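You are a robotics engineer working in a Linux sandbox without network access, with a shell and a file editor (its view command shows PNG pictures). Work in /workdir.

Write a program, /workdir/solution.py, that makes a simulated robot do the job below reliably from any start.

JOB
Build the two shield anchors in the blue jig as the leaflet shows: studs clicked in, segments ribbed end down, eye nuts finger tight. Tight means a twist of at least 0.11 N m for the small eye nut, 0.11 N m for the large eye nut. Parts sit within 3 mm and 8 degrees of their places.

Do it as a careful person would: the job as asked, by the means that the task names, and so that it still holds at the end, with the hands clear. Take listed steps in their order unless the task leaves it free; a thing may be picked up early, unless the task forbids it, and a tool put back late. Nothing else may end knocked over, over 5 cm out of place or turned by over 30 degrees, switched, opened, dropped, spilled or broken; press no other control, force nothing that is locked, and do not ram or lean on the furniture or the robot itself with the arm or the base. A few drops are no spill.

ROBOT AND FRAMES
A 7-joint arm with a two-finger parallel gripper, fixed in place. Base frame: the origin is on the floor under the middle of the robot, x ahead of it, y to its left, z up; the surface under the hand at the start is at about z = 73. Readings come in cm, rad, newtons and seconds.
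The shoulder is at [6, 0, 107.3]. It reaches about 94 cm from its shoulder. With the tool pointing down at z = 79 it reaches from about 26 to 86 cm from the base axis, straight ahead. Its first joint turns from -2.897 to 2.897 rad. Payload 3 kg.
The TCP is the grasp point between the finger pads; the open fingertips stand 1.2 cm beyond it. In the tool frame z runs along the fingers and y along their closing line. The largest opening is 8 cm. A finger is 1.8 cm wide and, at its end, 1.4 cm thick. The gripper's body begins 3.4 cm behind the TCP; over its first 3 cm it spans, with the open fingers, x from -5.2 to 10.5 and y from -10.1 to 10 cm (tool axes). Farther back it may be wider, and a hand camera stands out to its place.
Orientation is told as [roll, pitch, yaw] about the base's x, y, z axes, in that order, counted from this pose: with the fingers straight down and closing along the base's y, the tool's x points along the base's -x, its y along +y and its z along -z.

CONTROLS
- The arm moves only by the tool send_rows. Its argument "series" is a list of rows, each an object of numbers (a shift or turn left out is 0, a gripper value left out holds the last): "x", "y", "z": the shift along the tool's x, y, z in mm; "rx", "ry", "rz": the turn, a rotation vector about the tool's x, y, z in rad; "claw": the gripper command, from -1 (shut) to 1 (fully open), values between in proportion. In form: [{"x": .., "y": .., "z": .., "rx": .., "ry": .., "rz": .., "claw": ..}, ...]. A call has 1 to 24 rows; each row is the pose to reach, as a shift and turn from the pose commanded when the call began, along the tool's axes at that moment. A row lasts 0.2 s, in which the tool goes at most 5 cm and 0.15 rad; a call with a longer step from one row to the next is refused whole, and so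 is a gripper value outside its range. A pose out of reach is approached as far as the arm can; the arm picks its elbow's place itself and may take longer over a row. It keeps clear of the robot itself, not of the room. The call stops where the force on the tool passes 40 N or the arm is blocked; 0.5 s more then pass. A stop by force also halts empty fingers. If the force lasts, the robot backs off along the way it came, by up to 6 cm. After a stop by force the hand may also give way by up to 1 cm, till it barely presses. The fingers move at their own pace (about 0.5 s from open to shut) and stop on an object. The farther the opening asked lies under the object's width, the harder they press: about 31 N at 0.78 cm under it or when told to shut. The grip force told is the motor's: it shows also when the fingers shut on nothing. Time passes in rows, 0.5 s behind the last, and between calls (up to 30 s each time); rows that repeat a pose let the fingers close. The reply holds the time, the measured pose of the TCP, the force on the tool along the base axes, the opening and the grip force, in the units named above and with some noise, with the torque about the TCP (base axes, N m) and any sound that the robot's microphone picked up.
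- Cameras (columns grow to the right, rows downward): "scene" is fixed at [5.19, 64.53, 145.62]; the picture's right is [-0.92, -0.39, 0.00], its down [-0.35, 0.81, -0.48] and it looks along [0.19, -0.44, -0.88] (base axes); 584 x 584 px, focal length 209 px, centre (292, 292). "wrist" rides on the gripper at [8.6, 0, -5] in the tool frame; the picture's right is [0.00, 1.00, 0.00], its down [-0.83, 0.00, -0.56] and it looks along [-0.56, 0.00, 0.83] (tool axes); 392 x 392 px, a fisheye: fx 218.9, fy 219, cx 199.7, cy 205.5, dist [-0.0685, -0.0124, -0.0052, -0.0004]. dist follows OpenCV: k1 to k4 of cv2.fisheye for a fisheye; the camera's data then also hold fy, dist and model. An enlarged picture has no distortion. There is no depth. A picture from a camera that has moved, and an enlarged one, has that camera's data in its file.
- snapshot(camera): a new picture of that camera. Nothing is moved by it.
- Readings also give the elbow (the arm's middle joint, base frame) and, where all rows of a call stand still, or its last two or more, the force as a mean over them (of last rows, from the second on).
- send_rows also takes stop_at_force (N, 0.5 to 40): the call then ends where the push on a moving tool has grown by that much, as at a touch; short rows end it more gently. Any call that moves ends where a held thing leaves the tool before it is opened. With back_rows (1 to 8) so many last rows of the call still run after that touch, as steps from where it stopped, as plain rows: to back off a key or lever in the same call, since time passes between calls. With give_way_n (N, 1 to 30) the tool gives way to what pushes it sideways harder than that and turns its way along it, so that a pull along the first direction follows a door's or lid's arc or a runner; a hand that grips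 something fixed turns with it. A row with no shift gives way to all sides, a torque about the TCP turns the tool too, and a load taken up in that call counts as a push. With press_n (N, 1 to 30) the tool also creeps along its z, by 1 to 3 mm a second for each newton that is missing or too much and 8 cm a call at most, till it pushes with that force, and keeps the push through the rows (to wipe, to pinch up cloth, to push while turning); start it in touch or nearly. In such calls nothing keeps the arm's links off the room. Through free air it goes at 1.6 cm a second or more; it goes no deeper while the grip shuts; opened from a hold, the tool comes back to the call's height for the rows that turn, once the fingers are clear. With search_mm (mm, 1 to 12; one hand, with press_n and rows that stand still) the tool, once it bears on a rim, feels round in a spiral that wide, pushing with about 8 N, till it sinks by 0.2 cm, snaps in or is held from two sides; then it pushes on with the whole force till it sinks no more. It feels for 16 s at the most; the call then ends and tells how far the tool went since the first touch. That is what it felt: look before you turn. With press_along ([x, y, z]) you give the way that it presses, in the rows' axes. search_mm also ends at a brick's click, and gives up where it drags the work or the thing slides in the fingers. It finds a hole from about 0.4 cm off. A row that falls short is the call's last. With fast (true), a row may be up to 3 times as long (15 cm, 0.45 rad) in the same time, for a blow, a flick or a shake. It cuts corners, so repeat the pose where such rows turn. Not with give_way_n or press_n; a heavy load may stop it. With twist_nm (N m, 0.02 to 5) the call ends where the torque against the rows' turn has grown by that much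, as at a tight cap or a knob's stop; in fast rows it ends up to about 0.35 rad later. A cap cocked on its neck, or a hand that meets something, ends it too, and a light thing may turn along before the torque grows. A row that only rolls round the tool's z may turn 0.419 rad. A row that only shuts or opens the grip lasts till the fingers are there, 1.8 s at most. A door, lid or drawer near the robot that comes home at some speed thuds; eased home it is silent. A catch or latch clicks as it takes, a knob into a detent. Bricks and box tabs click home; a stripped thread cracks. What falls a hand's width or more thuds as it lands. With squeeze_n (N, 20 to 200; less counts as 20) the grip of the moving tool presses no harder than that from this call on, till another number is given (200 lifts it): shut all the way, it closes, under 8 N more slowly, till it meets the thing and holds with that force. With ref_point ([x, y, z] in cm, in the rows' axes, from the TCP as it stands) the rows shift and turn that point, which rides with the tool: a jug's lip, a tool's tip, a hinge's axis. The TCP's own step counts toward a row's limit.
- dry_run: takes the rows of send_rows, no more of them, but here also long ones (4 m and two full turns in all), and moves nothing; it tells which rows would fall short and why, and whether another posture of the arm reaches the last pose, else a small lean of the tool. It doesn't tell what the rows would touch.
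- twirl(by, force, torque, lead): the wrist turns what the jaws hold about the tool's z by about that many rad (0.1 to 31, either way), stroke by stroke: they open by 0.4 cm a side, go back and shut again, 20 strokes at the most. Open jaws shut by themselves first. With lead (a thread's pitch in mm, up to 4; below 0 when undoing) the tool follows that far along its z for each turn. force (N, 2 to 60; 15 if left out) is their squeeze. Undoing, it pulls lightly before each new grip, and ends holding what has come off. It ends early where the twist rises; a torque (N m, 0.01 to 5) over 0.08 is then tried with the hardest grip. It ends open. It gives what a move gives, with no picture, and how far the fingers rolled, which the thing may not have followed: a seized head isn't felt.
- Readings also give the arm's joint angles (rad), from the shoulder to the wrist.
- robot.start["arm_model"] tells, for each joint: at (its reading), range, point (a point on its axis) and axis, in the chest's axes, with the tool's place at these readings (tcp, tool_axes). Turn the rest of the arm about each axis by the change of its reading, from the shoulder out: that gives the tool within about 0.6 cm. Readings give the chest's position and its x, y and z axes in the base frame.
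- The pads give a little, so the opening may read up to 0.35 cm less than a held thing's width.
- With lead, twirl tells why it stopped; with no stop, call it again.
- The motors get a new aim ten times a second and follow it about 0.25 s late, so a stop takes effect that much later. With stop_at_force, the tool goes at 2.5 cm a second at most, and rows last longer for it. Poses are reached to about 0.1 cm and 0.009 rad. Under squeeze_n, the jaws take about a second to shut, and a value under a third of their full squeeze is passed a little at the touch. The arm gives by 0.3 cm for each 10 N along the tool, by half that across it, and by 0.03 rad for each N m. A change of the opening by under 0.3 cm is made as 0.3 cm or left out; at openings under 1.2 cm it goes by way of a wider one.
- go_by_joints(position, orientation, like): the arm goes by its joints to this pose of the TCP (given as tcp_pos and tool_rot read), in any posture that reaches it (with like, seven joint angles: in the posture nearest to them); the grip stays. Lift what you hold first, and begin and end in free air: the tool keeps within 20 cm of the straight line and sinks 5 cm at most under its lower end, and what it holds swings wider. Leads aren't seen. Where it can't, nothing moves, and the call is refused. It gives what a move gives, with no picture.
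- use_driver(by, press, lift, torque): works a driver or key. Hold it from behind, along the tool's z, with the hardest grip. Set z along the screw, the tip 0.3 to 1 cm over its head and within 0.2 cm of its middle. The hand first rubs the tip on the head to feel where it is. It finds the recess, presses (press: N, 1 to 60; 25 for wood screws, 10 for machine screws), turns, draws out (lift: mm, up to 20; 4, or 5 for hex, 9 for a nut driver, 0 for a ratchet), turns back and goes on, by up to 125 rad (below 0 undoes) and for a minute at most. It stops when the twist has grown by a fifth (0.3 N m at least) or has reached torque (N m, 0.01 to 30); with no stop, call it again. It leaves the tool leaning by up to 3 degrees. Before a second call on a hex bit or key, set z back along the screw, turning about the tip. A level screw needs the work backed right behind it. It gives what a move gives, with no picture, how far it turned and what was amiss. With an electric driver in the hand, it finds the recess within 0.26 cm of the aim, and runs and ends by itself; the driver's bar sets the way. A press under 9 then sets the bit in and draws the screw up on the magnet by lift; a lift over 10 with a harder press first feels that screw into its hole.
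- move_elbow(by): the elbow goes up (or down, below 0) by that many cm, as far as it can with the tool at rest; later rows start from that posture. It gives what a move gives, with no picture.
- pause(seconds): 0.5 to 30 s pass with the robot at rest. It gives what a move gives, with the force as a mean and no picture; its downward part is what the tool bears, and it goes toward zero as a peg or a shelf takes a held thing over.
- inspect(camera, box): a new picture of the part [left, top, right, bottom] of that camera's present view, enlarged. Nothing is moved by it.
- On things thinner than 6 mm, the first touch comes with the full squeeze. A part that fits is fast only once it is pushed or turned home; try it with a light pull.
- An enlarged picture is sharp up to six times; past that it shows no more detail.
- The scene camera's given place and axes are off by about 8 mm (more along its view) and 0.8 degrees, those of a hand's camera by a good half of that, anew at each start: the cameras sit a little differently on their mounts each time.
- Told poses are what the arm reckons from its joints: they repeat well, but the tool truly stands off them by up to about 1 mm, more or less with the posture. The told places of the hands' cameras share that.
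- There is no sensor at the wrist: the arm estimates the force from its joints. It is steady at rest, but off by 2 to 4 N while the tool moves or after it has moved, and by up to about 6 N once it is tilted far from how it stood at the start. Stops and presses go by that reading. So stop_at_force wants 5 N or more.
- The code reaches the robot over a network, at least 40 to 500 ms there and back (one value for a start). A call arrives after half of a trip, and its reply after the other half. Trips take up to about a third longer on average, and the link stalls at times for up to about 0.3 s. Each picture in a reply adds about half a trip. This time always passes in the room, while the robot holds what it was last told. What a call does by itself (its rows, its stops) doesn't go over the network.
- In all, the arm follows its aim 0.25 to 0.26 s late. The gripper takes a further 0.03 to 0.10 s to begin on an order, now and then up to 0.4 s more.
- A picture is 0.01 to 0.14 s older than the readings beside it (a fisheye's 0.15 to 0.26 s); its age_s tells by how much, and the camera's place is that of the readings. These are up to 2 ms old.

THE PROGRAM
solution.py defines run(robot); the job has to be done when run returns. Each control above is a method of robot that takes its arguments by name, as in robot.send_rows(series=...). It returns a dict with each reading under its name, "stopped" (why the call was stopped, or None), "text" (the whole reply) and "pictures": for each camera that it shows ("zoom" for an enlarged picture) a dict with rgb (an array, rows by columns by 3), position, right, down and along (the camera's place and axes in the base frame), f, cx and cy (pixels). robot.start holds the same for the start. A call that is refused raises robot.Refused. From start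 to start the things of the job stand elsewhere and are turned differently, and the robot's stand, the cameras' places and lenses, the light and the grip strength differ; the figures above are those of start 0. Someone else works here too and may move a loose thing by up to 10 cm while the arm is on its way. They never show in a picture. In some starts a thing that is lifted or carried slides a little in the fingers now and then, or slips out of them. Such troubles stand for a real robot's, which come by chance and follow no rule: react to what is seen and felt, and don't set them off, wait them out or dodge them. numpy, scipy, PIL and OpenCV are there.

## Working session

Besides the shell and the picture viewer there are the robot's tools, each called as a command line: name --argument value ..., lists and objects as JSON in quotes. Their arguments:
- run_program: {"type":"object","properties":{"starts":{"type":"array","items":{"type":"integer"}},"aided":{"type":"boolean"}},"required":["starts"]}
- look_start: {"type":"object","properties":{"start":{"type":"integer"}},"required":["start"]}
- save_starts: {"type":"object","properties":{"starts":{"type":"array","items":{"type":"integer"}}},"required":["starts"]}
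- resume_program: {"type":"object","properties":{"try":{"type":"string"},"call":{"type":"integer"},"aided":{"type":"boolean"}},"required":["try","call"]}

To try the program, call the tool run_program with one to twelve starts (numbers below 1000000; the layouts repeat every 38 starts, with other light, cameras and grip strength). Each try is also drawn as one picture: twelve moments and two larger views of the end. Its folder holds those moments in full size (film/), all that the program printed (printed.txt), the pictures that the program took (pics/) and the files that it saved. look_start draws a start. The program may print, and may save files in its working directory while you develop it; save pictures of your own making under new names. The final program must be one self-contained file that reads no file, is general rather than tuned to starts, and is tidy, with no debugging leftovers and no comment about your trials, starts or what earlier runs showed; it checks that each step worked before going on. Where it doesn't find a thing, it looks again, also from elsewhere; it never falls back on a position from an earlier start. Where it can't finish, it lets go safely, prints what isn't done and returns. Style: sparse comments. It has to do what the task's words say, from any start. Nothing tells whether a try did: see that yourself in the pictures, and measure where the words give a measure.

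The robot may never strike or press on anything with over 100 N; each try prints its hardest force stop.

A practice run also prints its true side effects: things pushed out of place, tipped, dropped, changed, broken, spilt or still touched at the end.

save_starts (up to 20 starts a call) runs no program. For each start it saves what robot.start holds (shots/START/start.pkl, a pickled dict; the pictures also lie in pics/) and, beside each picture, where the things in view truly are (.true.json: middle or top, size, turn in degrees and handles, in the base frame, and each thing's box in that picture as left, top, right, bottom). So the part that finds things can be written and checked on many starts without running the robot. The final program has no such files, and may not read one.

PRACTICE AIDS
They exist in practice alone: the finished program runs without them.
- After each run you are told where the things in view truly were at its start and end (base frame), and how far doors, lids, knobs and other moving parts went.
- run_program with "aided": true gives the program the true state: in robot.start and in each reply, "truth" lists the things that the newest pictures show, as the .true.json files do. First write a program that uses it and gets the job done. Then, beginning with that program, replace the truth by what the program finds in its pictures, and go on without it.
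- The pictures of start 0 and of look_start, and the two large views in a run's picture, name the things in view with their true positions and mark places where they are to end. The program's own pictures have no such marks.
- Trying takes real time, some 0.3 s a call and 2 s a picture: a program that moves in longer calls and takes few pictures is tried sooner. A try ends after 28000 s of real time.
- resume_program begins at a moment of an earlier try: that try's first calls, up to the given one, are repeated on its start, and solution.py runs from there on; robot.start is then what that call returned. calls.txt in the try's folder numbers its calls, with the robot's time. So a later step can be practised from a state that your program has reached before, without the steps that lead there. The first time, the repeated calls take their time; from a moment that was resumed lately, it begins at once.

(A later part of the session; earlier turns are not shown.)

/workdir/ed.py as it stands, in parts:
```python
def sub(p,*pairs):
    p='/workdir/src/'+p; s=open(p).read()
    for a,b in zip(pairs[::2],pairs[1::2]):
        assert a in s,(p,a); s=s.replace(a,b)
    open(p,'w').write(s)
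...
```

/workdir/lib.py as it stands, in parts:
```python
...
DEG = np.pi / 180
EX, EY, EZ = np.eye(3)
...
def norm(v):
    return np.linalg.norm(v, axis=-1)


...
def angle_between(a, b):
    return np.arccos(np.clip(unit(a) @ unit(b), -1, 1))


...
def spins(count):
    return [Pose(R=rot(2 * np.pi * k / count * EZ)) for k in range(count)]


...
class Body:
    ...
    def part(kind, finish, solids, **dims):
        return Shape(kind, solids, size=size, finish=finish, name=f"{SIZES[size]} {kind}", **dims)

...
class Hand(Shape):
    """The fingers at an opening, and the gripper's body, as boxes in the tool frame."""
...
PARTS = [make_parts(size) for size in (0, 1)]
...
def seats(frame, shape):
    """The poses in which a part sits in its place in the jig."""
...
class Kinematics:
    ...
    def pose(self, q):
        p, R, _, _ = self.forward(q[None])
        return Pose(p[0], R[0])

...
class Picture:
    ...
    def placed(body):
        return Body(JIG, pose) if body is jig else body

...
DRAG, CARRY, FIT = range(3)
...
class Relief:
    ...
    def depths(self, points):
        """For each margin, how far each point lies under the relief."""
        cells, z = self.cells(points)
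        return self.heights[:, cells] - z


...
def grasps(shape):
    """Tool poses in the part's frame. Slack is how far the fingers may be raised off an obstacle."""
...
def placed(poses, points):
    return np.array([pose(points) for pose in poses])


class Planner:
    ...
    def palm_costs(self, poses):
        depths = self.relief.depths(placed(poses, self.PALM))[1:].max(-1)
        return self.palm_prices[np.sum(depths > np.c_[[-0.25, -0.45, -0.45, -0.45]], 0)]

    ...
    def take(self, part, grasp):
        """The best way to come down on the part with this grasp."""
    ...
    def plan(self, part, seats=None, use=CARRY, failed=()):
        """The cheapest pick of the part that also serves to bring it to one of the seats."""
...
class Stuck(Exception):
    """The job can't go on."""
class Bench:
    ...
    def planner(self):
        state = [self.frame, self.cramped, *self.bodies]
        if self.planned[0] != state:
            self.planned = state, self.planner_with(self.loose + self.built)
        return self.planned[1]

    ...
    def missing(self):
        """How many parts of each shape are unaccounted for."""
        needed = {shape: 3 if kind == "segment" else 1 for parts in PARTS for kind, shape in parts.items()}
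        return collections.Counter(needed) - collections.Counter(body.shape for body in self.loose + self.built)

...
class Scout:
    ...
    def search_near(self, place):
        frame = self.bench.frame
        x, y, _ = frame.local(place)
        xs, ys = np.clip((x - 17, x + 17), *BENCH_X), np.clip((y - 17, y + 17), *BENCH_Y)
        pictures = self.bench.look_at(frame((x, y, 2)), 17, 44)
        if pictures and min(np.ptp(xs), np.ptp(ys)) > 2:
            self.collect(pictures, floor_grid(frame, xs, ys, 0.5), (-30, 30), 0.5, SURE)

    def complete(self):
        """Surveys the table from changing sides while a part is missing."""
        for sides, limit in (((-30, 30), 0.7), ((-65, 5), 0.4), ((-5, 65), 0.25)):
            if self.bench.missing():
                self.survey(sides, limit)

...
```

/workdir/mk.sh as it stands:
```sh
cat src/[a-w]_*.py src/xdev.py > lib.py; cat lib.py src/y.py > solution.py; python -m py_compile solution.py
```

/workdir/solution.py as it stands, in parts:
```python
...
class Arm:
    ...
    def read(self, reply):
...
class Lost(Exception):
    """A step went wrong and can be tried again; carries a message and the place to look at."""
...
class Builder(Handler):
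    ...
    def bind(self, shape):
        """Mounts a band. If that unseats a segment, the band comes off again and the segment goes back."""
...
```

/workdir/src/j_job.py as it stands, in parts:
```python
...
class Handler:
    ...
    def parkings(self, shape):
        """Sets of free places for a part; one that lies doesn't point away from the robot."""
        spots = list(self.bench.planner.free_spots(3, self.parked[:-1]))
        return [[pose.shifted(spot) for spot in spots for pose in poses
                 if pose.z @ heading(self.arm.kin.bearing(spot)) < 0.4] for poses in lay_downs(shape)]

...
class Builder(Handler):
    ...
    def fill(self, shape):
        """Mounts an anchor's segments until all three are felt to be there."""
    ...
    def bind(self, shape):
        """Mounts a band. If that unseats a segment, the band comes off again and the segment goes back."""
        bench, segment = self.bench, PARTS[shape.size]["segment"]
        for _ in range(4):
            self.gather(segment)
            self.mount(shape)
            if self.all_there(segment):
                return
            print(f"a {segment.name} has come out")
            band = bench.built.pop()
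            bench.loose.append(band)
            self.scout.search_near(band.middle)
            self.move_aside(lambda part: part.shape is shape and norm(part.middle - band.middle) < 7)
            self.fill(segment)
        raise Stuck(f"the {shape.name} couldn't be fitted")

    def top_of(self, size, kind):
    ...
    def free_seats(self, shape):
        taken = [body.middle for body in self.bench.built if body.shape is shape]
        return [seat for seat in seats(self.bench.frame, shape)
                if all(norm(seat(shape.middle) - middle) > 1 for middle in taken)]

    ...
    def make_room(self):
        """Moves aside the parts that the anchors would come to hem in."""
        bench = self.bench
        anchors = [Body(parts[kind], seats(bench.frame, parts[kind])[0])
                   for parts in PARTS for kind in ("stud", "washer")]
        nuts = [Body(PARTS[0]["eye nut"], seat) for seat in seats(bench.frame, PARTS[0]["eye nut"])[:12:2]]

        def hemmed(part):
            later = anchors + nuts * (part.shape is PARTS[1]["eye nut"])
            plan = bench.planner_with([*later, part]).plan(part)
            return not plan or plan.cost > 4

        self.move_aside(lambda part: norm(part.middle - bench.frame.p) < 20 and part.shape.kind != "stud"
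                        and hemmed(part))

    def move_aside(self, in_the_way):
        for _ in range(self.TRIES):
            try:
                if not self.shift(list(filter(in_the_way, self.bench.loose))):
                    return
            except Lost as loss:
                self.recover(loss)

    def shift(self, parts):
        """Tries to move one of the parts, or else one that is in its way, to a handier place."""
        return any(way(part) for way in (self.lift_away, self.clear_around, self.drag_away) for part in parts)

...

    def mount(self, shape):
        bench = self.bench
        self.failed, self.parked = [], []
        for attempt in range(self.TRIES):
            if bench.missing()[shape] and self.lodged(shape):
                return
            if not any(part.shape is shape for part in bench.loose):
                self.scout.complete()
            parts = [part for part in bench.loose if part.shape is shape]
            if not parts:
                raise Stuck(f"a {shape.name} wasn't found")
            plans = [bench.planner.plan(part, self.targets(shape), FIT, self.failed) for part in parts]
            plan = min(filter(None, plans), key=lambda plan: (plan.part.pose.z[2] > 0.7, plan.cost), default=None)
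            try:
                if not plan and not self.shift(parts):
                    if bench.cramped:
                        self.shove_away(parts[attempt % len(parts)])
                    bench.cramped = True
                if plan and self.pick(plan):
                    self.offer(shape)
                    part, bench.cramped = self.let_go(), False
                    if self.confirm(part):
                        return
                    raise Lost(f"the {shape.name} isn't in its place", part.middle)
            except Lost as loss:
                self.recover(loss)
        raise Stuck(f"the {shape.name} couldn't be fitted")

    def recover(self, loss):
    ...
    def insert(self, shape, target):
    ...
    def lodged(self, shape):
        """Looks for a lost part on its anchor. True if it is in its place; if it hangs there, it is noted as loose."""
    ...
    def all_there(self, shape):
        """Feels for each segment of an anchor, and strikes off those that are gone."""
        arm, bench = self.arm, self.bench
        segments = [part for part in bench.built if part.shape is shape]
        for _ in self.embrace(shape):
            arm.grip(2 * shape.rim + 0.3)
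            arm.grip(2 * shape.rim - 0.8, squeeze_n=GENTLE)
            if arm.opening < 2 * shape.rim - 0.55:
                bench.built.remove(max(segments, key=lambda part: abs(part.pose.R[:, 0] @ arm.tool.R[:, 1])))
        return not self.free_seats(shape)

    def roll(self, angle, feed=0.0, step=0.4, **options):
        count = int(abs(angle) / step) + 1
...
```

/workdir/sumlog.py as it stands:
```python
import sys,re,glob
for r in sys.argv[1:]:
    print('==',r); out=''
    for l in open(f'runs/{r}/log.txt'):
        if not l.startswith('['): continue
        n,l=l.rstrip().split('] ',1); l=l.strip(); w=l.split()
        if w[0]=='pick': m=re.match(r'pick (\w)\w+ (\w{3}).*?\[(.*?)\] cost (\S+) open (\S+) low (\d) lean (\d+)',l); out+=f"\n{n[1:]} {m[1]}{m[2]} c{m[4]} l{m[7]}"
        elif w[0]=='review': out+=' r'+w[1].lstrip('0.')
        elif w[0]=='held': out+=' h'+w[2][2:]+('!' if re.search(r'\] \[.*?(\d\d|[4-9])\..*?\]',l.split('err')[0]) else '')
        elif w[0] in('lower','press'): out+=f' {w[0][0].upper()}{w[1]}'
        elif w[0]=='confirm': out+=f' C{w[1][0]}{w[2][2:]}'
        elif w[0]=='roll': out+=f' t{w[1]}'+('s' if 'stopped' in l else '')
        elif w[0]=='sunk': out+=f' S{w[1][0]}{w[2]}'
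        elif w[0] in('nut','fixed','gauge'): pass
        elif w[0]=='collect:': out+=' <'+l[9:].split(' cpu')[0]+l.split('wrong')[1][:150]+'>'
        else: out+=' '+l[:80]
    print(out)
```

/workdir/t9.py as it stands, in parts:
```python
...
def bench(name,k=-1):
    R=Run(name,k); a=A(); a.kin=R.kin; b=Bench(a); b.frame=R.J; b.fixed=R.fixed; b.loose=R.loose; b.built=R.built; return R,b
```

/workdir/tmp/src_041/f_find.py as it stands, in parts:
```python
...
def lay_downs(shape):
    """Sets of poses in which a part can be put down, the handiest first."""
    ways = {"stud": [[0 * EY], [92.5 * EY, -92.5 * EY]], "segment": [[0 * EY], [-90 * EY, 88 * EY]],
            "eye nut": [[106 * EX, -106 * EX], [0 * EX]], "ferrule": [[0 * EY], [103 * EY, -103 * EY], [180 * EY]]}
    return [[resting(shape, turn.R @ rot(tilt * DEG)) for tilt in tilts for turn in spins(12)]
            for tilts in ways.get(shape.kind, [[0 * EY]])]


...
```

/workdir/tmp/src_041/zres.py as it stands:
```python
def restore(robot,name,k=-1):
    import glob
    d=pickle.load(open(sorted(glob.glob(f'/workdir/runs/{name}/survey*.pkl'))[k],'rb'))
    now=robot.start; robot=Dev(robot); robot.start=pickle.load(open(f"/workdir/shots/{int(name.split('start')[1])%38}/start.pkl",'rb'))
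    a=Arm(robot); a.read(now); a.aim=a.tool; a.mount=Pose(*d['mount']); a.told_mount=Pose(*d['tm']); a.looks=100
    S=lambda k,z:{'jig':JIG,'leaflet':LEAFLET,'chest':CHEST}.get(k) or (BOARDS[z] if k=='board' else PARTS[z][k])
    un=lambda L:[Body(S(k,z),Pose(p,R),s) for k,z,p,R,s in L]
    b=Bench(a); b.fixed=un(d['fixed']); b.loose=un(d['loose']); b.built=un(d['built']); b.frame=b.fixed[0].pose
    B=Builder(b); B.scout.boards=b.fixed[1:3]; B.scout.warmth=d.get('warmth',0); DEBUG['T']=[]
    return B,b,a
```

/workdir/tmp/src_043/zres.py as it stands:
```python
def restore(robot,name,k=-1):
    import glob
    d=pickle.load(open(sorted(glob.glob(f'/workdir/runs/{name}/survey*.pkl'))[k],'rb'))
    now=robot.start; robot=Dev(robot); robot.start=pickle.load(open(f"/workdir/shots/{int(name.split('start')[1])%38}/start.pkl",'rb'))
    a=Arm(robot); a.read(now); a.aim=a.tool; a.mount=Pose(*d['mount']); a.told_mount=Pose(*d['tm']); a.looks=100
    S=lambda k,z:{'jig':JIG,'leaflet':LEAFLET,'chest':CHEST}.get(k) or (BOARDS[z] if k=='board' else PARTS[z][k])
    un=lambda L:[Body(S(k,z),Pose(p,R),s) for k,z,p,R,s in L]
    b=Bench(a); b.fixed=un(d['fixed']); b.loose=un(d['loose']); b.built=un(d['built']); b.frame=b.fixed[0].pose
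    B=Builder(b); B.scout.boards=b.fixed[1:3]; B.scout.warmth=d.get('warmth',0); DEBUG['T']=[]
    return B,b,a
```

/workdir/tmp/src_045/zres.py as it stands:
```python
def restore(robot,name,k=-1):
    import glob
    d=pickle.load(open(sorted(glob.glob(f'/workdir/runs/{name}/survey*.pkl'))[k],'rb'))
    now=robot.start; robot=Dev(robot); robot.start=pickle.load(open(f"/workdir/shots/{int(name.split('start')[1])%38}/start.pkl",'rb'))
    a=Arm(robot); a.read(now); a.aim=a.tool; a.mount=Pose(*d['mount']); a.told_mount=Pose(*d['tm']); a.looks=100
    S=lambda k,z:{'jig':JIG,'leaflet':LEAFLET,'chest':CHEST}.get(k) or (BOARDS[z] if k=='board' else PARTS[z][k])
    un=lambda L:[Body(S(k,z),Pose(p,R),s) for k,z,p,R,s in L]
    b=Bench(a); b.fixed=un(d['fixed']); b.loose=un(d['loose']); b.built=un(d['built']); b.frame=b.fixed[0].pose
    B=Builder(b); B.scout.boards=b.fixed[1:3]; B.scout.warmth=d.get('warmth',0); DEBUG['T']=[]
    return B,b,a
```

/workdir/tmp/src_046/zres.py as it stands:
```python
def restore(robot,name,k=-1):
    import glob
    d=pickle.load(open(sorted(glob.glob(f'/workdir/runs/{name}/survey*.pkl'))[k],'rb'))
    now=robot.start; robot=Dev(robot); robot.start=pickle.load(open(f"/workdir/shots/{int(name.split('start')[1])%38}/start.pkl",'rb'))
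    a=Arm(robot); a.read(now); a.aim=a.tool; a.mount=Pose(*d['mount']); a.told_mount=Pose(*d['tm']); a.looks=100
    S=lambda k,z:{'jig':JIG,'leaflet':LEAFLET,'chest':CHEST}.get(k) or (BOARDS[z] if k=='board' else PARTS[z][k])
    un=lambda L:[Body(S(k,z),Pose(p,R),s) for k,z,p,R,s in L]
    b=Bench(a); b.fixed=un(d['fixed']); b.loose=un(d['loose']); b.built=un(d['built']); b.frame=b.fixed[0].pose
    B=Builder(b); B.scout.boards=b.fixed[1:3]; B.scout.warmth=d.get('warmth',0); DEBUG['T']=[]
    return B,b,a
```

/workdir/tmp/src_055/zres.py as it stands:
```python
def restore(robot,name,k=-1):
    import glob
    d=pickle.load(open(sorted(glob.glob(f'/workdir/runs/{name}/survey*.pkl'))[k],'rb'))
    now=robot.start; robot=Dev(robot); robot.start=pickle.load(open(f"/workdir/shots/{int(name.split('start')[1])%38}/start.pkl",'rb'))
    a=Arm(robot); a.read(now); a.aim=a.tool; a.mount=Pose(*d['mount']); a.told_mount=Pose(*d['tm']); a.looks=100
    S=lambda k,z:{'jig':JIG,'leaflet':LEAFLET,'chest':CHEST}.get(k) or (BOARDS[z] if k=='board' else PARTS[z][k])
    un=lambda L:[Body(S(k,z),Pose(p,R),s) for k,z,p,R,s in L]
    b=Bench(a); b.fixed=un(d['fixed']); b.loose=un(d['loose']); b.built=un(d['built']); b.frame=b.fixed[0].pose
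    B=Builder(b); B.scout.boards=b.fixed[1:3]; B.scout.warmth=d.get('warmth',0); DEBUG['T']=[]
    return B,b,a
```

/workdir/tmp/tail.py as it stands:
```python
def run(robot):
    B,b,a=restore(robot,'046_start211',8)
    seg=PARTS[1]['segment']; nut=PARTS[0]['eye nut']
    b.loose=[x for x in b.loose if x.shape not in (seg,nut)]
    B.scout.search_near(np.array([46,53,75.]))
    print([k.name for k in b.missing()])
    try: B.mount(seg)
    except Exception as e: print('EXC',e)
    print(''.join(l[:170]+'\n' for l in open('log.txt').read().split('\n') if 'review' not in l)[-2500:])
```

```bash
cd /workdir; export OMP_NUM_THREADS=1; python sumlog.py $(ls runs | tail -1) | cut -c1-330
```

```text
== 062_start227
 embrace large segment -0.27 F2 d0.14 | -0.27 F-3 d-0.05 | -0.67 F-5 d-0.25 <missing [] [] [('large segment', 0.8, [61.6, 25.9, 73.6], 93)]> SHOVE large segment [8.7 7.9 0.7] [4.6 1.9 0. ] 8  cost 7.5 r53 RECOVER the large segment had to be shoved <missing [] [] [('large segment', 0.8, [63.8, 24.9, 73.6], 93)]>
108 lseg c2.9 l3 r49 r53 r57 h57 SETDOWN h49 h58 L0.24
132 lseg c2.9 l2 r55 r46 r63 h59 h67 h72 L1.28 CT40 embrace large segment -0.40 F3 d0.06 | -0.27 F-1 d0.05 | -0.73 F-3 d-0.22 lodged large segment 0.52 [7.09 0.57 2.76] <missing ['large band'] []> <missing ['large band'] []> <missing ['large band'] []> SHOVE large segment [ 2.9 13.4  1.9] [ 3.1 -7.4 -0. ] 8 top cost 7.8 r53 RECO
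821 lseg c2.1 l3 r55 r52 r62 h60 SETDOWN h47 h56 L0.25
845 lseg c2.9 l2 r55 r47 r62 h60 h66 h67 L2.00 P1.93 h69 h64 L2.02 P2.01 h69 h70 L2.00 P1.98 h63 h69 L1.99 P1.94 h72 h70 L2.03 P2.00 h73 h72 L2.11 P2.05 RECOVER the large segment didn't go on SETDOWN h68 h55 L0.17 <missing ['large band'] [] [('large segment', 0.76, [22.7, 40.9, 78.1], 0)]>
984 lseg c0.1 l0 r35 r43 r57 h58 h63 h68 L1.79 P1.29 CT40 embrace large segment -0.24 F-0 d0.00 | -0.27 F-0 d-0.03 | -0.73 F-6 d-0.26 lodged large segment 0.52 [ 6.09 -0.03  3.23] <missing ['large band'] []> <missing [] []> SHOVE large segment [ 5.4 11.3  1.1] [ 4.6 -1.9 -0. ] 8  cost 3.2 r51 RECOVER the large segment had to be 
1898 lseg c6.0 l15 r52 r52 r70 h64 SETDOWN h59 h56 L-0.05
1922 lseg c2.4 l0 r41 r35 r72 h68 SETDOWN h63 h68 L0.18
1948 lseg c0.0 l0 r40 r38 r53 h57 h66 h70 L1.30 CF43 RECOVER the large segment isn't in its place <missing ['large segment'] [] []> lodged large segment 0.68 [6.58 1.21 4.89] lodged large segment 0.41 [6.66 0.08 4.53] CF41
2034 lseg c0.2 l0 r55 r56 r61 h67 h69 h68 L2.93 P-1.73 CF37 RECOVER the large segment isn't in its place <missing ['large segment'] [] []> lodged large segment 0.38 [ 6.59 -1.29  8.46] <missing ['large band'] []> <missing [] []>
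2398 lseg c2.2 l13 r44 REPLAN
2401 lseg c3.3 l15 r44 REPLAN
2404 lseg c2.2 l32 r53 REPLAN
2407 lseg c1.9 l41 r48 REPLAN
2410 lseg c3.4 l38 r47 REPLAN
2413 lseg c3.8 l47 r46 r37 rLOST RECOVER the large segment has moved <missing ['large segment'] [] []> lodged large segment 0.38 [6.3  1.37 2.68] <missing ['large band'] []> <missing ['large band'] []> <missing ['large band'] []>
2886 lseg c4.7 l46 r60 REPLAN
2890 lseg c2.3 l26 r53 REPLAN
2894 lseg c1.2 l30 rLOST RECOVER the large segment has moved <missing ['large segment', 'large band'] [] []> lodged large segment 0.44 [6.3  1.75 3.15] <missing ['large segment', 'large band'] []> <missing [] []>
3226 lseg c2.6 l13 r46 rLOST RECOVER the large segment has moved <missing ['large segment'] [] []> lodged large segment 0.43 [6.14 1.48 2.76] <missing ['large band'] []> <missing ['large band'] []> <missing ['large segment', 'large band'] []>
```

```bash
cd /workdir; export OMP_NUM_THREADS=1
cat > t24.py <<'EOF'
from t9 import *
R,b=bench('061_start227',0)
for size in (0,1):
    band=[x for x in b.built if x.shape is PARTS[size]['band']][0]
    P=b.planner; print(size,bool(P.plan(band)))
    for g in grasps(band.shape):
        poses=[band.pose@t@g.pose for t in spins(24)]; lean=angle_between(poses[0].z,-EZ)/DEG
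        if not 40<lean<91: continue
        d=np.array([P.relief.depths(placed(poses,Hand(g.width+gap).points))[:3].max(-1) for gap in (2,1.2,.8)])
        print('  lean %.0f'%lean,'cam up' if poses[0].R[2,0]>0 else 'cam down','z %.1f'%poses[0].p[2],'finger',d.min((0,2)).round(2),'palm',P.palm_costs(poses).min(),'palm depth',P.relief.depths(placed(poses,P.PALM))[1:].max(-1).min(-1).round(2),bool(P.take(band,g)))
EOF
python t24.py
```

```text
0 True
  lean 45 cam down z 81.2 finger [-5.54 -1.94 -1.94] palm inf palm depth [-1.27 -0.01  0.53  1.48] False
  lean 45 cam up z 81.2 finger [-5.54 -1.94 -1.94] palm inf palm depth [-1.81 -0.01  0.53  1.48] False
  lean 60 cam down z 81.1 finger [-5.53 -1.93 -1.93] palm 0.4 palm depth [-1.1  -1.1  -1.1   2.09] True
  lean 60 cam up z 81.1 finger [-5.53 -1.93 -1.93] palm 0.4 palm depth [-4.05 -4.05 -1.33  1.77] True
  lean 75 cam up z 80.9 finger [-5.53 -2.02 -1.93] palm 0.4 palm depth [-3.95 -3.95 -3.95  1.51] True
  lean 75 cam down z 80.9 finger [-5.53 -2.02 -1.93] palm inf palm depth [1.21 1.21 1.21 1.51] False
  lean 90 cam up z 80.7 finger [-5.38 -1.93 -1.93] palm 0.4 palm depth [-1.13 -1.13 -1.13  4.36] True
  lean 90 cam down z 80.7 finger [-5.38 -1.93 -1.93] palm inf palm depth [2.97 4.27 4.27 7.87] False
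1 True
  lean 45 cam down z 81.2 finger [-5.54 -1.94 -1.94] palm inf palm depth [1.49 1.49 2.23 3.52] False
  lean 45 cam up z 81.2 finger [-5.54 -1.94 -1.94] palm inf palm depth [1.49 1.49 2.23 3.52] False
  lean 60 cam down z 81.1 finger [-5.53 -1.93 -1.93] palm inf palm depth [-1.1  -0.34  1.77  3.79] False
  lean 60 cam up z 81.1 finger [-5.53 -1.93 -1.93] palm inf palm depth [-2.55 -0.34  1.77  3.79] False
  lean 75 cam up z 80.9 finger [-5.53 -2.02 -1.93] palm 0.4 palm depth [-3.95 -3.95 -3.3   4.12] True
  lean 75 cam down z 80.9 finger [-5.53 -2.02 -1.93] palm inf palm depth [1.21 1.21 1.21 4.12] False
  lean 90 cam up z 80.6 finger [-5.38 -1.93 -1.93] palm 0.4 palm depth [-1.13 -1.13 -0.73  5.97] True
  lean 90 cam down z 80.6 finger [-5.38 -1.93 -1.93] palm inf palm depth [2.97 4.27 4.27 7.87] False
```

```bash
cd /workdir; grep -n "^def lay_downs" -B22 -A16 src/f_find.py src/b_models.py src/g_plan.py | cut -d- -f3- | cut -c1-130; grep -n "^def resting" -A5 src/*.py; grep -n "lay_downs\|parkings" src/[a-j]_*.py
```

```text
    return [boards[shape.size].pose @ Pose(p, rot(90 * DEG * EZ)) for p in places.get(shape.kind, [])]


def resting(shape, R):
    return Pose((*-(R @ shape.middle)[:2], -(shape.points @ R[2]).min()), R)


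def rests(shape, oddness):
    """The usual (0), overturned (1) or propped up (2) poses of a part on the ground, its middle over the origin."""
    ways = {"stud": ([], [(0, 0), (92.5, 0)], [(25, 0), (72, 0), (112, 0)]),
            "segment": ([(0, 0)], [(90, 90), (88, -90)],
                        [*itertools.product((25, 66, 114), (90, -90)), (90, -50), (90, -130)]),
            "band": ([(0, 0)], [(90, 0), (30, 0)], [(15, 0), (45, 0), (65, 0)]),
            "ferrule": ([(0, 0)], [(180, 0), (90, 0), (30, 0)], [(55, 0), (75, 0), (120, 0), (150, 0)]),
            "washer": ([(0, 0)], [(20, 0)], [(10, 0), (35, 0), (55, 0)]),
            "eye nut": ([(106, 0)], [(0, 0), (122, 0)], [(70, 0), (90, 0), (106, 22), (106, -22), (20, 0)])}
    for tilt, roll in ways[shape.kind][oddness]:
        count = 36 if shape.height > 7.3 and tilt else 20 if tilt or shape.kind not in ROUND else 1
        for turn in spins(count):
            yield resting(shape, turn.R @ rot(tilt * DEG * EX) @ rot(roll * DEG * EZ))


src/f_find.py:99:def lay_downs(shape):
    """Sets of poses in which a part can be let go, the handiest first. A ferrule is turned over by way of its edge."""
    ways = {"stud": [[0 * EY], [92.5 * EY, -92.5 * EY]], "segment": [[0 * EY], [-90 * EY, 88 * EY]],
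            "ferrule": [[0 * EY], [94 * EY, -94 * EY], [180 * EY]], "eye nut": [[106 * EX, -106 * EX], [0 * EX]]}
    sets = [[resting(shape, turn.R @ rot(tilt * DEG)) for tilt in tilts for turn in spins(12)]
            for tilts in ways.get(shape.kind, [[0 * EY]])]
    if shape.kind == "ferrule":
        sets[1:2] = [[pose.shifted(gap * EZ) for pose in sets[1]] for gap in (0.3, 1.2)]
    return sets


def ground(fixed, points):
    """The points moved onto the table, or onto the plate or rack that is there."""
    cells = np.c_[points[:, :2], np.full(len(points), fixed[0].pose.p[2])]
    heights = np.zeros(len(cells))
    for body, height in itertools.product(fixed[:3], (BOARD_TOP, PLATE_TOP, PEG_SHOULDER, RACK_TOP)):
        heights[body.distance(cells + (height - 0.25) * EZ) < 0] = height
src/f_find.py:80:def resting(shape, R):
src/f_find.py-81-    return Pose((*-(R @ shape.middle)[:2], -(shape.points @ R[2]).min()), R)
src/f_find.py-82-
src/f_find.py-83-
src/f_find.py-84-def rests(shape, oddness):
src/f_find.py-85-    """The usual (0), overturned (1) or propped up (2) poses of a part on the ground, its middle over the origin."""
src/f_find.py:99:def lay_downs(shape):
src/j_job.py:148:    def parkings(self, shape):
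src/j_job.py:152:                 if pose.z @ heading(self.arm.kin.bearing(spot)) < 0.4] for poses in lay_downs(shape)]
src/j_job.py:160:        for targets in (self.parkings(shape)[0], slanted):
src/j_job.py:293:        for targets in self.parkings(part.shape) if planner.plan(part) else []:
```

```bash
cd /workdir; export OMP_NUM_THREADS=1; cat > tmp/e.py <<'EOF'
import sys; sys.path.insert(0,'/workdir')
from ed import *
sub('f_find.py','''"eye nut": [[106 * EX, -106 * EX], [0 * EX]]}
''','''"eye nut": [[106 * EX, -106 * EX], [0 * EX]],
            "band": [[0 * EY], [30 * EY], [50 * EY]]}
''')
sub('j_job.py','''        bench, segment = self.bench, PARTS[shape.size]["segment"]
''','''        segment = PARTS[shape.size]["segment"]
''','''            band = bench.built.pop()
            bench.loose.append(band)
            self.scout.search_near(band.middle)
            self.move_aside(lambda part: part.shape is shape and norm(part.middle - band.middle) < 7)
            self.fill(segment)
        raise Stuck(f"the {shape.name} couldn't be fitted")
''','''            self.unbind(shape)
            self.fill(segment)
        raise Stuck(f"the {shape.name} couldn't be fitted")

    def unbind(self, shape):
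        bench, seat = self.bench, seats(self.bench.frame, shape)[0]
        self.scout.search_near(seat.p)
        for _ in range(8):
            self.locate(shape)
            band = next(part for part in bench.built + bench.loose if part.shape is shape)
            if norm((band.middle - seat.p)[:2]) > 2:
                return
            if band in bench.built:
                bench.built.remove(band)
                bench.loose.append(band)
            try:
                bench.cramped |= not self.shift([band])
            except Lost as loss:
                self.recover(loss)
        raise Stuck(f"the {shape.name} couldn't be taken off again")
''','''        self.move_aside(lambda part: norm(part.middle - bench.frame.p) < 20 and part.shape.kind != "stud"
                        and hemmed(part))

    def move_aside(self, in_the_way):
        for _ in range(self.TRIES):
            try:
                if not self.shift(list(filter(in_the_way, self.bench.loose))):
                    return
''','''        for _ in range(self.TRIES):
            close = [part for part in bench.loose if norm(part.middle - bench.frame.p) < 20]
            try:
                if not self.shift([part for part in close if part.shape.kind != "stud" and hemmed(part)]):
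                    return
''','''    def mount(self, shape):
''','''    def locate(self, shape):
        """The loose parts of a shape, looked for if need be; none if a lost one proves to be in its place."""
        bench = self.bench
        if bench.missing()[shape] and self.lodged(shape):
            return []
        if not any(part.shape is shape for part in bench.loose):
            self.scout.complete()
        if parts := [part for part in bench.loose if part.shape is shape]:
            return parts
        raise Stuck(f"a {shape.name} wasn't found")

    def mount(self, shape):
''','''            if bench.missing()[shape] and self.lodged(shape):
                return
            if not any(part.shape is shape for part in bench.loose):
                self.scout.complete()
            parts = [part for part in bench.loose if part.shape is shape]
            if not parts:
                raise Stuck(f"a {shape.name} wasn't found")
''','''            parts = self.locate(shape)
            if not parts:
                return
''')
EOF
python tmp/e.py && ./mk.sh && cat > t24.py <<'EOF'
from t9 import *
import glob
for name in sys.argv[1:]:
    n=len(glob.glob(f'runs/{name}/survey*.pkl'))
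    for k in range(n):
        R,b=bench(name,k)
        if len(b.built)==10: break
    else: continue
    out=[]
    for size in (0,1):
        band=[x for x in b.built if x.shape is PARTS[size]['band']][0]; B=Builder(b); r='none'
        for b.cramped in (False,True):
            for i,t in enumerate(B.parkings(band.shape)):
                p=b.planner.plan(band,t,CARRY)
                if p and r=='none': r='set%d c%.1f%s'%(i,p.cost,'cr'*b.cramped)
            if r!='none': break
        out.append(r)
    print(name[4:],*out,end=' | ',flush=True)
EOF
python t24.py 061_start227 $(ls runs | grep ^054)
```

```text
start227 set1 c2.5 set1 c7.8cr | start212 set1 c3.0 set1 c3.2 | start213 set0 c7.2cr set1 c3.8 | start214 set0 c7.2cr set1 c7.8cr | start215 set0 c7.3cr set1 c8.2cr | start216 set1 c3.7 set0 c7.2cr | start217 set0 c7.2cr set1 c8.7cr | start218 set0 c7.2cr set1 c7.8cr | start219 set1 c2.2 set0 c7.2cr | start220 set1 c3.0 set1 c7.9cr | start221 set0 c7.3cr set1 c7.8cr | start222 set0 c7.3cr set1 c7.8cr | start238 set0 c7.2cr set1 c8.0cr | 
```

```bash
cd /workdir; export OMP_NUM_THREADS=1
./mk.sh; cat src/zres.py >> solution.py; cat >> solution.py <<'EOF'
def run(robot):
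    B,b,a=restore(robot,'061_start227'); B.TRIES=10
    B.gather=lambda s:delattr(B,'gather'); B.mount=lambda s:delattr(B,'mount')
    try: B.bind(PARTS[1]['band'])
    except Exception as e: print('EXC',repr(e))
EOF
```

```text
(no output)
```

resume_program --try "055_start227" --call 595

```text
start 227: the program ran to its end; ended at 913 s after 69 calls; force stops 0; side effects: none; picture: runs/063_start227/film.png
truly, at the start (base frame, cm): small shield segment middle [26.9, 55.2, 77.6], turned -45.0 degrees; small shield segment middle [30.5, 51.7, 77.6], turned -45.0 degrees; small shield segment middle [34.0, 48.2, 77.6], turned -45.0 degrees; small spring band middle [35.0, 18.6, 73.5], turned -5.0 degrees; small shield ferrule middle [31.9, 57.9, 73.6], turned -137.0 degrees; small shield washer middle [32.2, 38.5, 74.8], turned -45.0 degrees; large shield segment middle [44.1, 16.2, 77.3], turned -165.0 degrees; large shield segment middle [61.0, 11.5, 78.2], turned 86.0 degrees; large shield segment middle [87.2, 8.3, 77.3], turned -172.0 degrees; large spring band middle [46.1, 10.6, 73.5], turned -125.0 degrees; large shield ferrule middle [59.4, 28.5, 73.6], turned 128.0 degrees; large shield washer middle [71.8, -1.1, 74.8], turned -45.0 degrees; small cone stud middle [38.2, 43.8, 79.3], turned -45.0 degrees; small eye nut middle [55.1, 38.1, 74.2], turned 129.0 degrees; large cone stud middle [77.8, 4.2, 80.1], turned -45.0 degrees; large eye nut middle [65.3, -8.0, 75.3], turned -64.0 degrees
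truly, at the end (base frame, cm): small shield segment middle [46.0, 31.9, 79.7], turned -46.0 degrees; small shield segment middle [45.5, 30.1, 79.7], turned -165.0 degrees; small shield segment middle [44.3, 31.4, 79.7], turned 76.0 degrees; small spring band middle [45.2, 31.2, 80.2], turned 43.0 degrees; small shield ferrule middle [31.9, 57.9, 73.6], turned -137.0 degrees; small shield washer middle [32.2, 38.5, 74.8], turned -45.0 degrees; large shield segment middle [61.7, 26.0, 73.6], turned -162.0 degrees; large shield segment middle [54.8, 20.7, 80.3], turned -167.0 degrees; large shield segment middle [53.3, 22.3, 80.3], turned 76.0 degrees; large spring band middle [54.5, 21.9, 80.2], turned -137.0 degrees; large shield ferrule middle [61.7, 32.5, 73.6], turned 85.0 degrees; large shield washer middle [71.8, -1.1, 74.8], turned -45.0 degrees; small cone stud middle [45.3, 31.1, 79.8], turned -59.0 degrees; small eye nut middle [55.1, 38.1, 74.2], turned 129.0 degrees; large cone stud middle [54.4, 21.9, 80.6], turned -15.0 degrees; large eye nut middle [65.3, -8.0, 75.3], turned -64.0 degrees
a large segment has come out
EXC Stuck("a large band wasn't found")
```

```bash
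cd /workdir; export OMP_NUM_THREADS=1; python sumlog.py $(ls runs | tail -1) | cut -c1-420
```

```text
== 063_start227
 embrace large segment -0.27 F3 d0.09 | -0.27 F0 d-0.04 | -0.70 F-6 d-0.25 <missing [] [] [('large segment', 0.78, [61.7, 25.9, 73.6], 93)]>
```

```bash
cd /workdir; export OMP_NUM_THREADS=1; tail -5 solution.py > tmp/tail.py; cat > tmp/e.py <<'EOF'
import sys; sys.path.insert(0,'/workdir')
from ed import *
sub('j_job.py','''        self.scout.search_near(seat.p)
        for _ in range(8):
            self.locate(shape)
''','''        for _ in range(8):
            if bench.missing()[shape]:
                self.locate(shape)
''','''            print(f"a {segment.name} has come out")
''','','''        """Feels for each segment of an anchor, and strikes off those that are gone."""
''','''        """Feels for each segment of an anchor, and looks around for those that are gone."""
''','''        return not self.free_seats(shape)

    def roll''','''        gone = self.free_seats(shape)
        if gone:
            self.recover(Lost(f"a {shape.name} has come out", gone[0].p))
        return not gone

    def roll''')
EOF
python tmp/e.py && ./mk.sh && cat src/zres.py tmp/tail.py >> solution.py; tail -5 solution.py | head -1
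```

```text
def run(robot):
```

resume_program --try "055_start227" --call 595

```text
start 227: the program ran to its end; ended at 1301 s after 350 calls; force stops 0; side effects: none; picture: runs/064_start227/film.png
truly, at the start (base frame, cm): small shield segment middle [26.9, 55.2, 77.6], turned -45.0 degrees; small shield segment middle [30.5, 51.7, 77.6], turned -45.0 degrees; small shield segment middle [34.0, 48.2, 77.6], turned -45.0 degrees; small spring band middle [35.0, 18.6, 73.5], turned -5.0 degrees; small shield ferrule middle [31.9, 57.9, 73.6], turned -137.0 degrees; small shield washer middle [32.2, 38.5, 74.8], turned -45.0 degrees; large shield segment middle [44.1, 16.2, 77.3], turned -165.0 degrees; large shield segment middle [61.0, 11.5, 78.2], turned 86.0 degrees; large shield segment middle [87.2, 8.3, 77.3], turned -172.0 degrees; large spring band middle [46.1, 10.6, 73.5], turned -125.0 degrees; large shield ferrule middle [59.4, 28.5, 73.6], turned 128.0 degrees; large shield washer middle [71.8, -1.1, 74.8], turned -45.0 degrees; small cone stud middle [38.2, 43.8, 79.3], turned -45.0 degrees; small eye nut middle [55.1, 38.1, 74.2], turned 129.0 degrees; large cone stud middle [77.8, 4.2, 80.1], turned -45.0 degrees; large eye nut middle [65.3, -8.0, 75.3], turned -64.0 degrees
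truly, at the end (base frame, cm): small shield segment middle [46.0, 31.9, 79.7], turned -46.0 degrees; small shield segment middle [45.5, 30.1, 79.7], turned -165.0 degrees; small shield segment middle [44.3, 31.4, 79.7], turned 76.0 degrees; small spring band middle [45.2, 31.2, 80.2], turned 43.0 degrees; small shield ferrule middle [31.9, 57.9, 73.6], turned -137.0 degrees; small shield washer middle [32.2, 38.5, 74.8], turned -45.0 degrees; large shield segment middle [55.3, 22.8, 80.3], turned -45.0 degrees; large shield segment middle [54.8, 20.7, 80.3], turned -167.0 degrees; large shield segment middle [53.3, 22.3, 80.3], turned 76.0 degrees; large spring band middle [54.5, 22.0, 80.2], turned 158.0 degrees; large shield ferrule middle [61.7, 32.5, 73.6], turned 85.0 degrees; large shield washer middle [71.8, -1.1, 74.8], turned -45.0 degrees; small cone stud middle [45.3, 31.1, 79.8], turned -59.0 degrees; small eye nut middle [55.1, 38.1, 74.2], turned 129.0 degrees; large cone stud middle [54.4, 21.9, 80.6], turned -15.0 degrees; large eye nut middle [65.3, -8.0, 75.3], turned -64.0 degrees
a large segment has come out
the large segment had to be shoved
the large segment had to be shoved
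```

```bash
cd /workdir; export OMP_NUM_THREADS=1; python sumlog.py $(ls runs | tail -1) | cut -c1-420
```

```text
== 064_start227
 embrace large segment -0.27 F3 d0.09 | -0.27 F0 d-0.04 | -0.70 F-6 d-0.25 RECOVER a large segment has come out <missing [] [] [('large segment', 0.78, [61.6, 25.9, 73.6], 93)]>
70 lban c7.8 l60 r63 r60 r58 h65 SETDOWN h64 h63 L0.01 SHOVE large segment [8.7 7.9 0.7] [4.6 1.9 0. ] 8  cost 2.7 r52 RECOVER the large segment had to be shoved <missing [] [] [('large segment', 0.81, [64.0, 25.0, 73.6], 93)]> SHOVE large segment [11.   8.9  0.7] [-3. -0. -0.] 0  cost 0.0 r51 RECOVER the large segment had to be shoved <missing [] [] [('large segment', 0.69, [62.5, 25.9, 73.9], 93)]>
176 lseg c1.8 l12 r53 r52 r64 h61 SETDOWN h63 h61 L0.18
200 lseg c2.1 l13 r51 r45 r57 h55 SETDOWN h64 h57 L0.22
226 lseg c0.2 l0 r39 r39 r45 h59 h63 h70 L1.36 CT52 embrace large segment -0.40 F3 d0.13 | -0.34 F0 d-0.08 | -0.27 F1 d-0.01 embrace large segment 0.12 F0 d-0.02 | 0.12 F-0 d0.02 | 0.12 F-0 d-0.02
294 lban c0.2 l22 r60 REPLAN
298 lban c0.7 l3 r47 REPLAN
301 lban c1.1 l14 r56 REPLAN
304 lban c0.0 l0 r60 r64 r61 h65 h65 h64 L1.94 L-0.02 h64 ST-1.31 L-0.65 CT68 embrace large segment -0.21 F1 d0.00 | -0.24 F-3 d-0.01 | -0.24 F0 d-0.05
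```

```bash
cd /workdir && ls src && wc -l src/*.py && cat src/[a-w]_*.py > solution.py && awk 'length>120' solution.py | wc -l && python -c "import ast;ast.parse(open('solution.py').read())" && python -m pyflakes solution.py 2>&1 | head; cat mk.sh
```

```text
a_geom.py
b_models.py
c_kin.py
d_vision.py
e_arm.py
f_find.py
g_plan.py
h_bench.py
i_scout.py
j_job.py
x1.py
x2.py
xdev.py
xlib.py
y.py
z_survey.txt
zdrop.py
zres.py
   286 src/a_geom.py
   133 src/b_models.py
    86 src/c_kin.py
   278 src/d_vision.py
    93 src/e_arm.py
   234 src/f_find.py
   279 src/g_plan.py
   120 src/h_bench.py
   151 src/i_scout.py
   627 src/j_job.py
    76 src/x1.py
    81 src/x2.py
    47 src/xdev.py
    49 src/xlib.py
   104 src/y.py
    16 src/zdrop.py
    10 src/zres.py
  2670 total
0
python3.13: No module named pyflakes
cat src/[a-w]_*.py src/xdev.py > lib.py; cat lib.py src/y.py > solution.py; python -m py_compile solution.py
```

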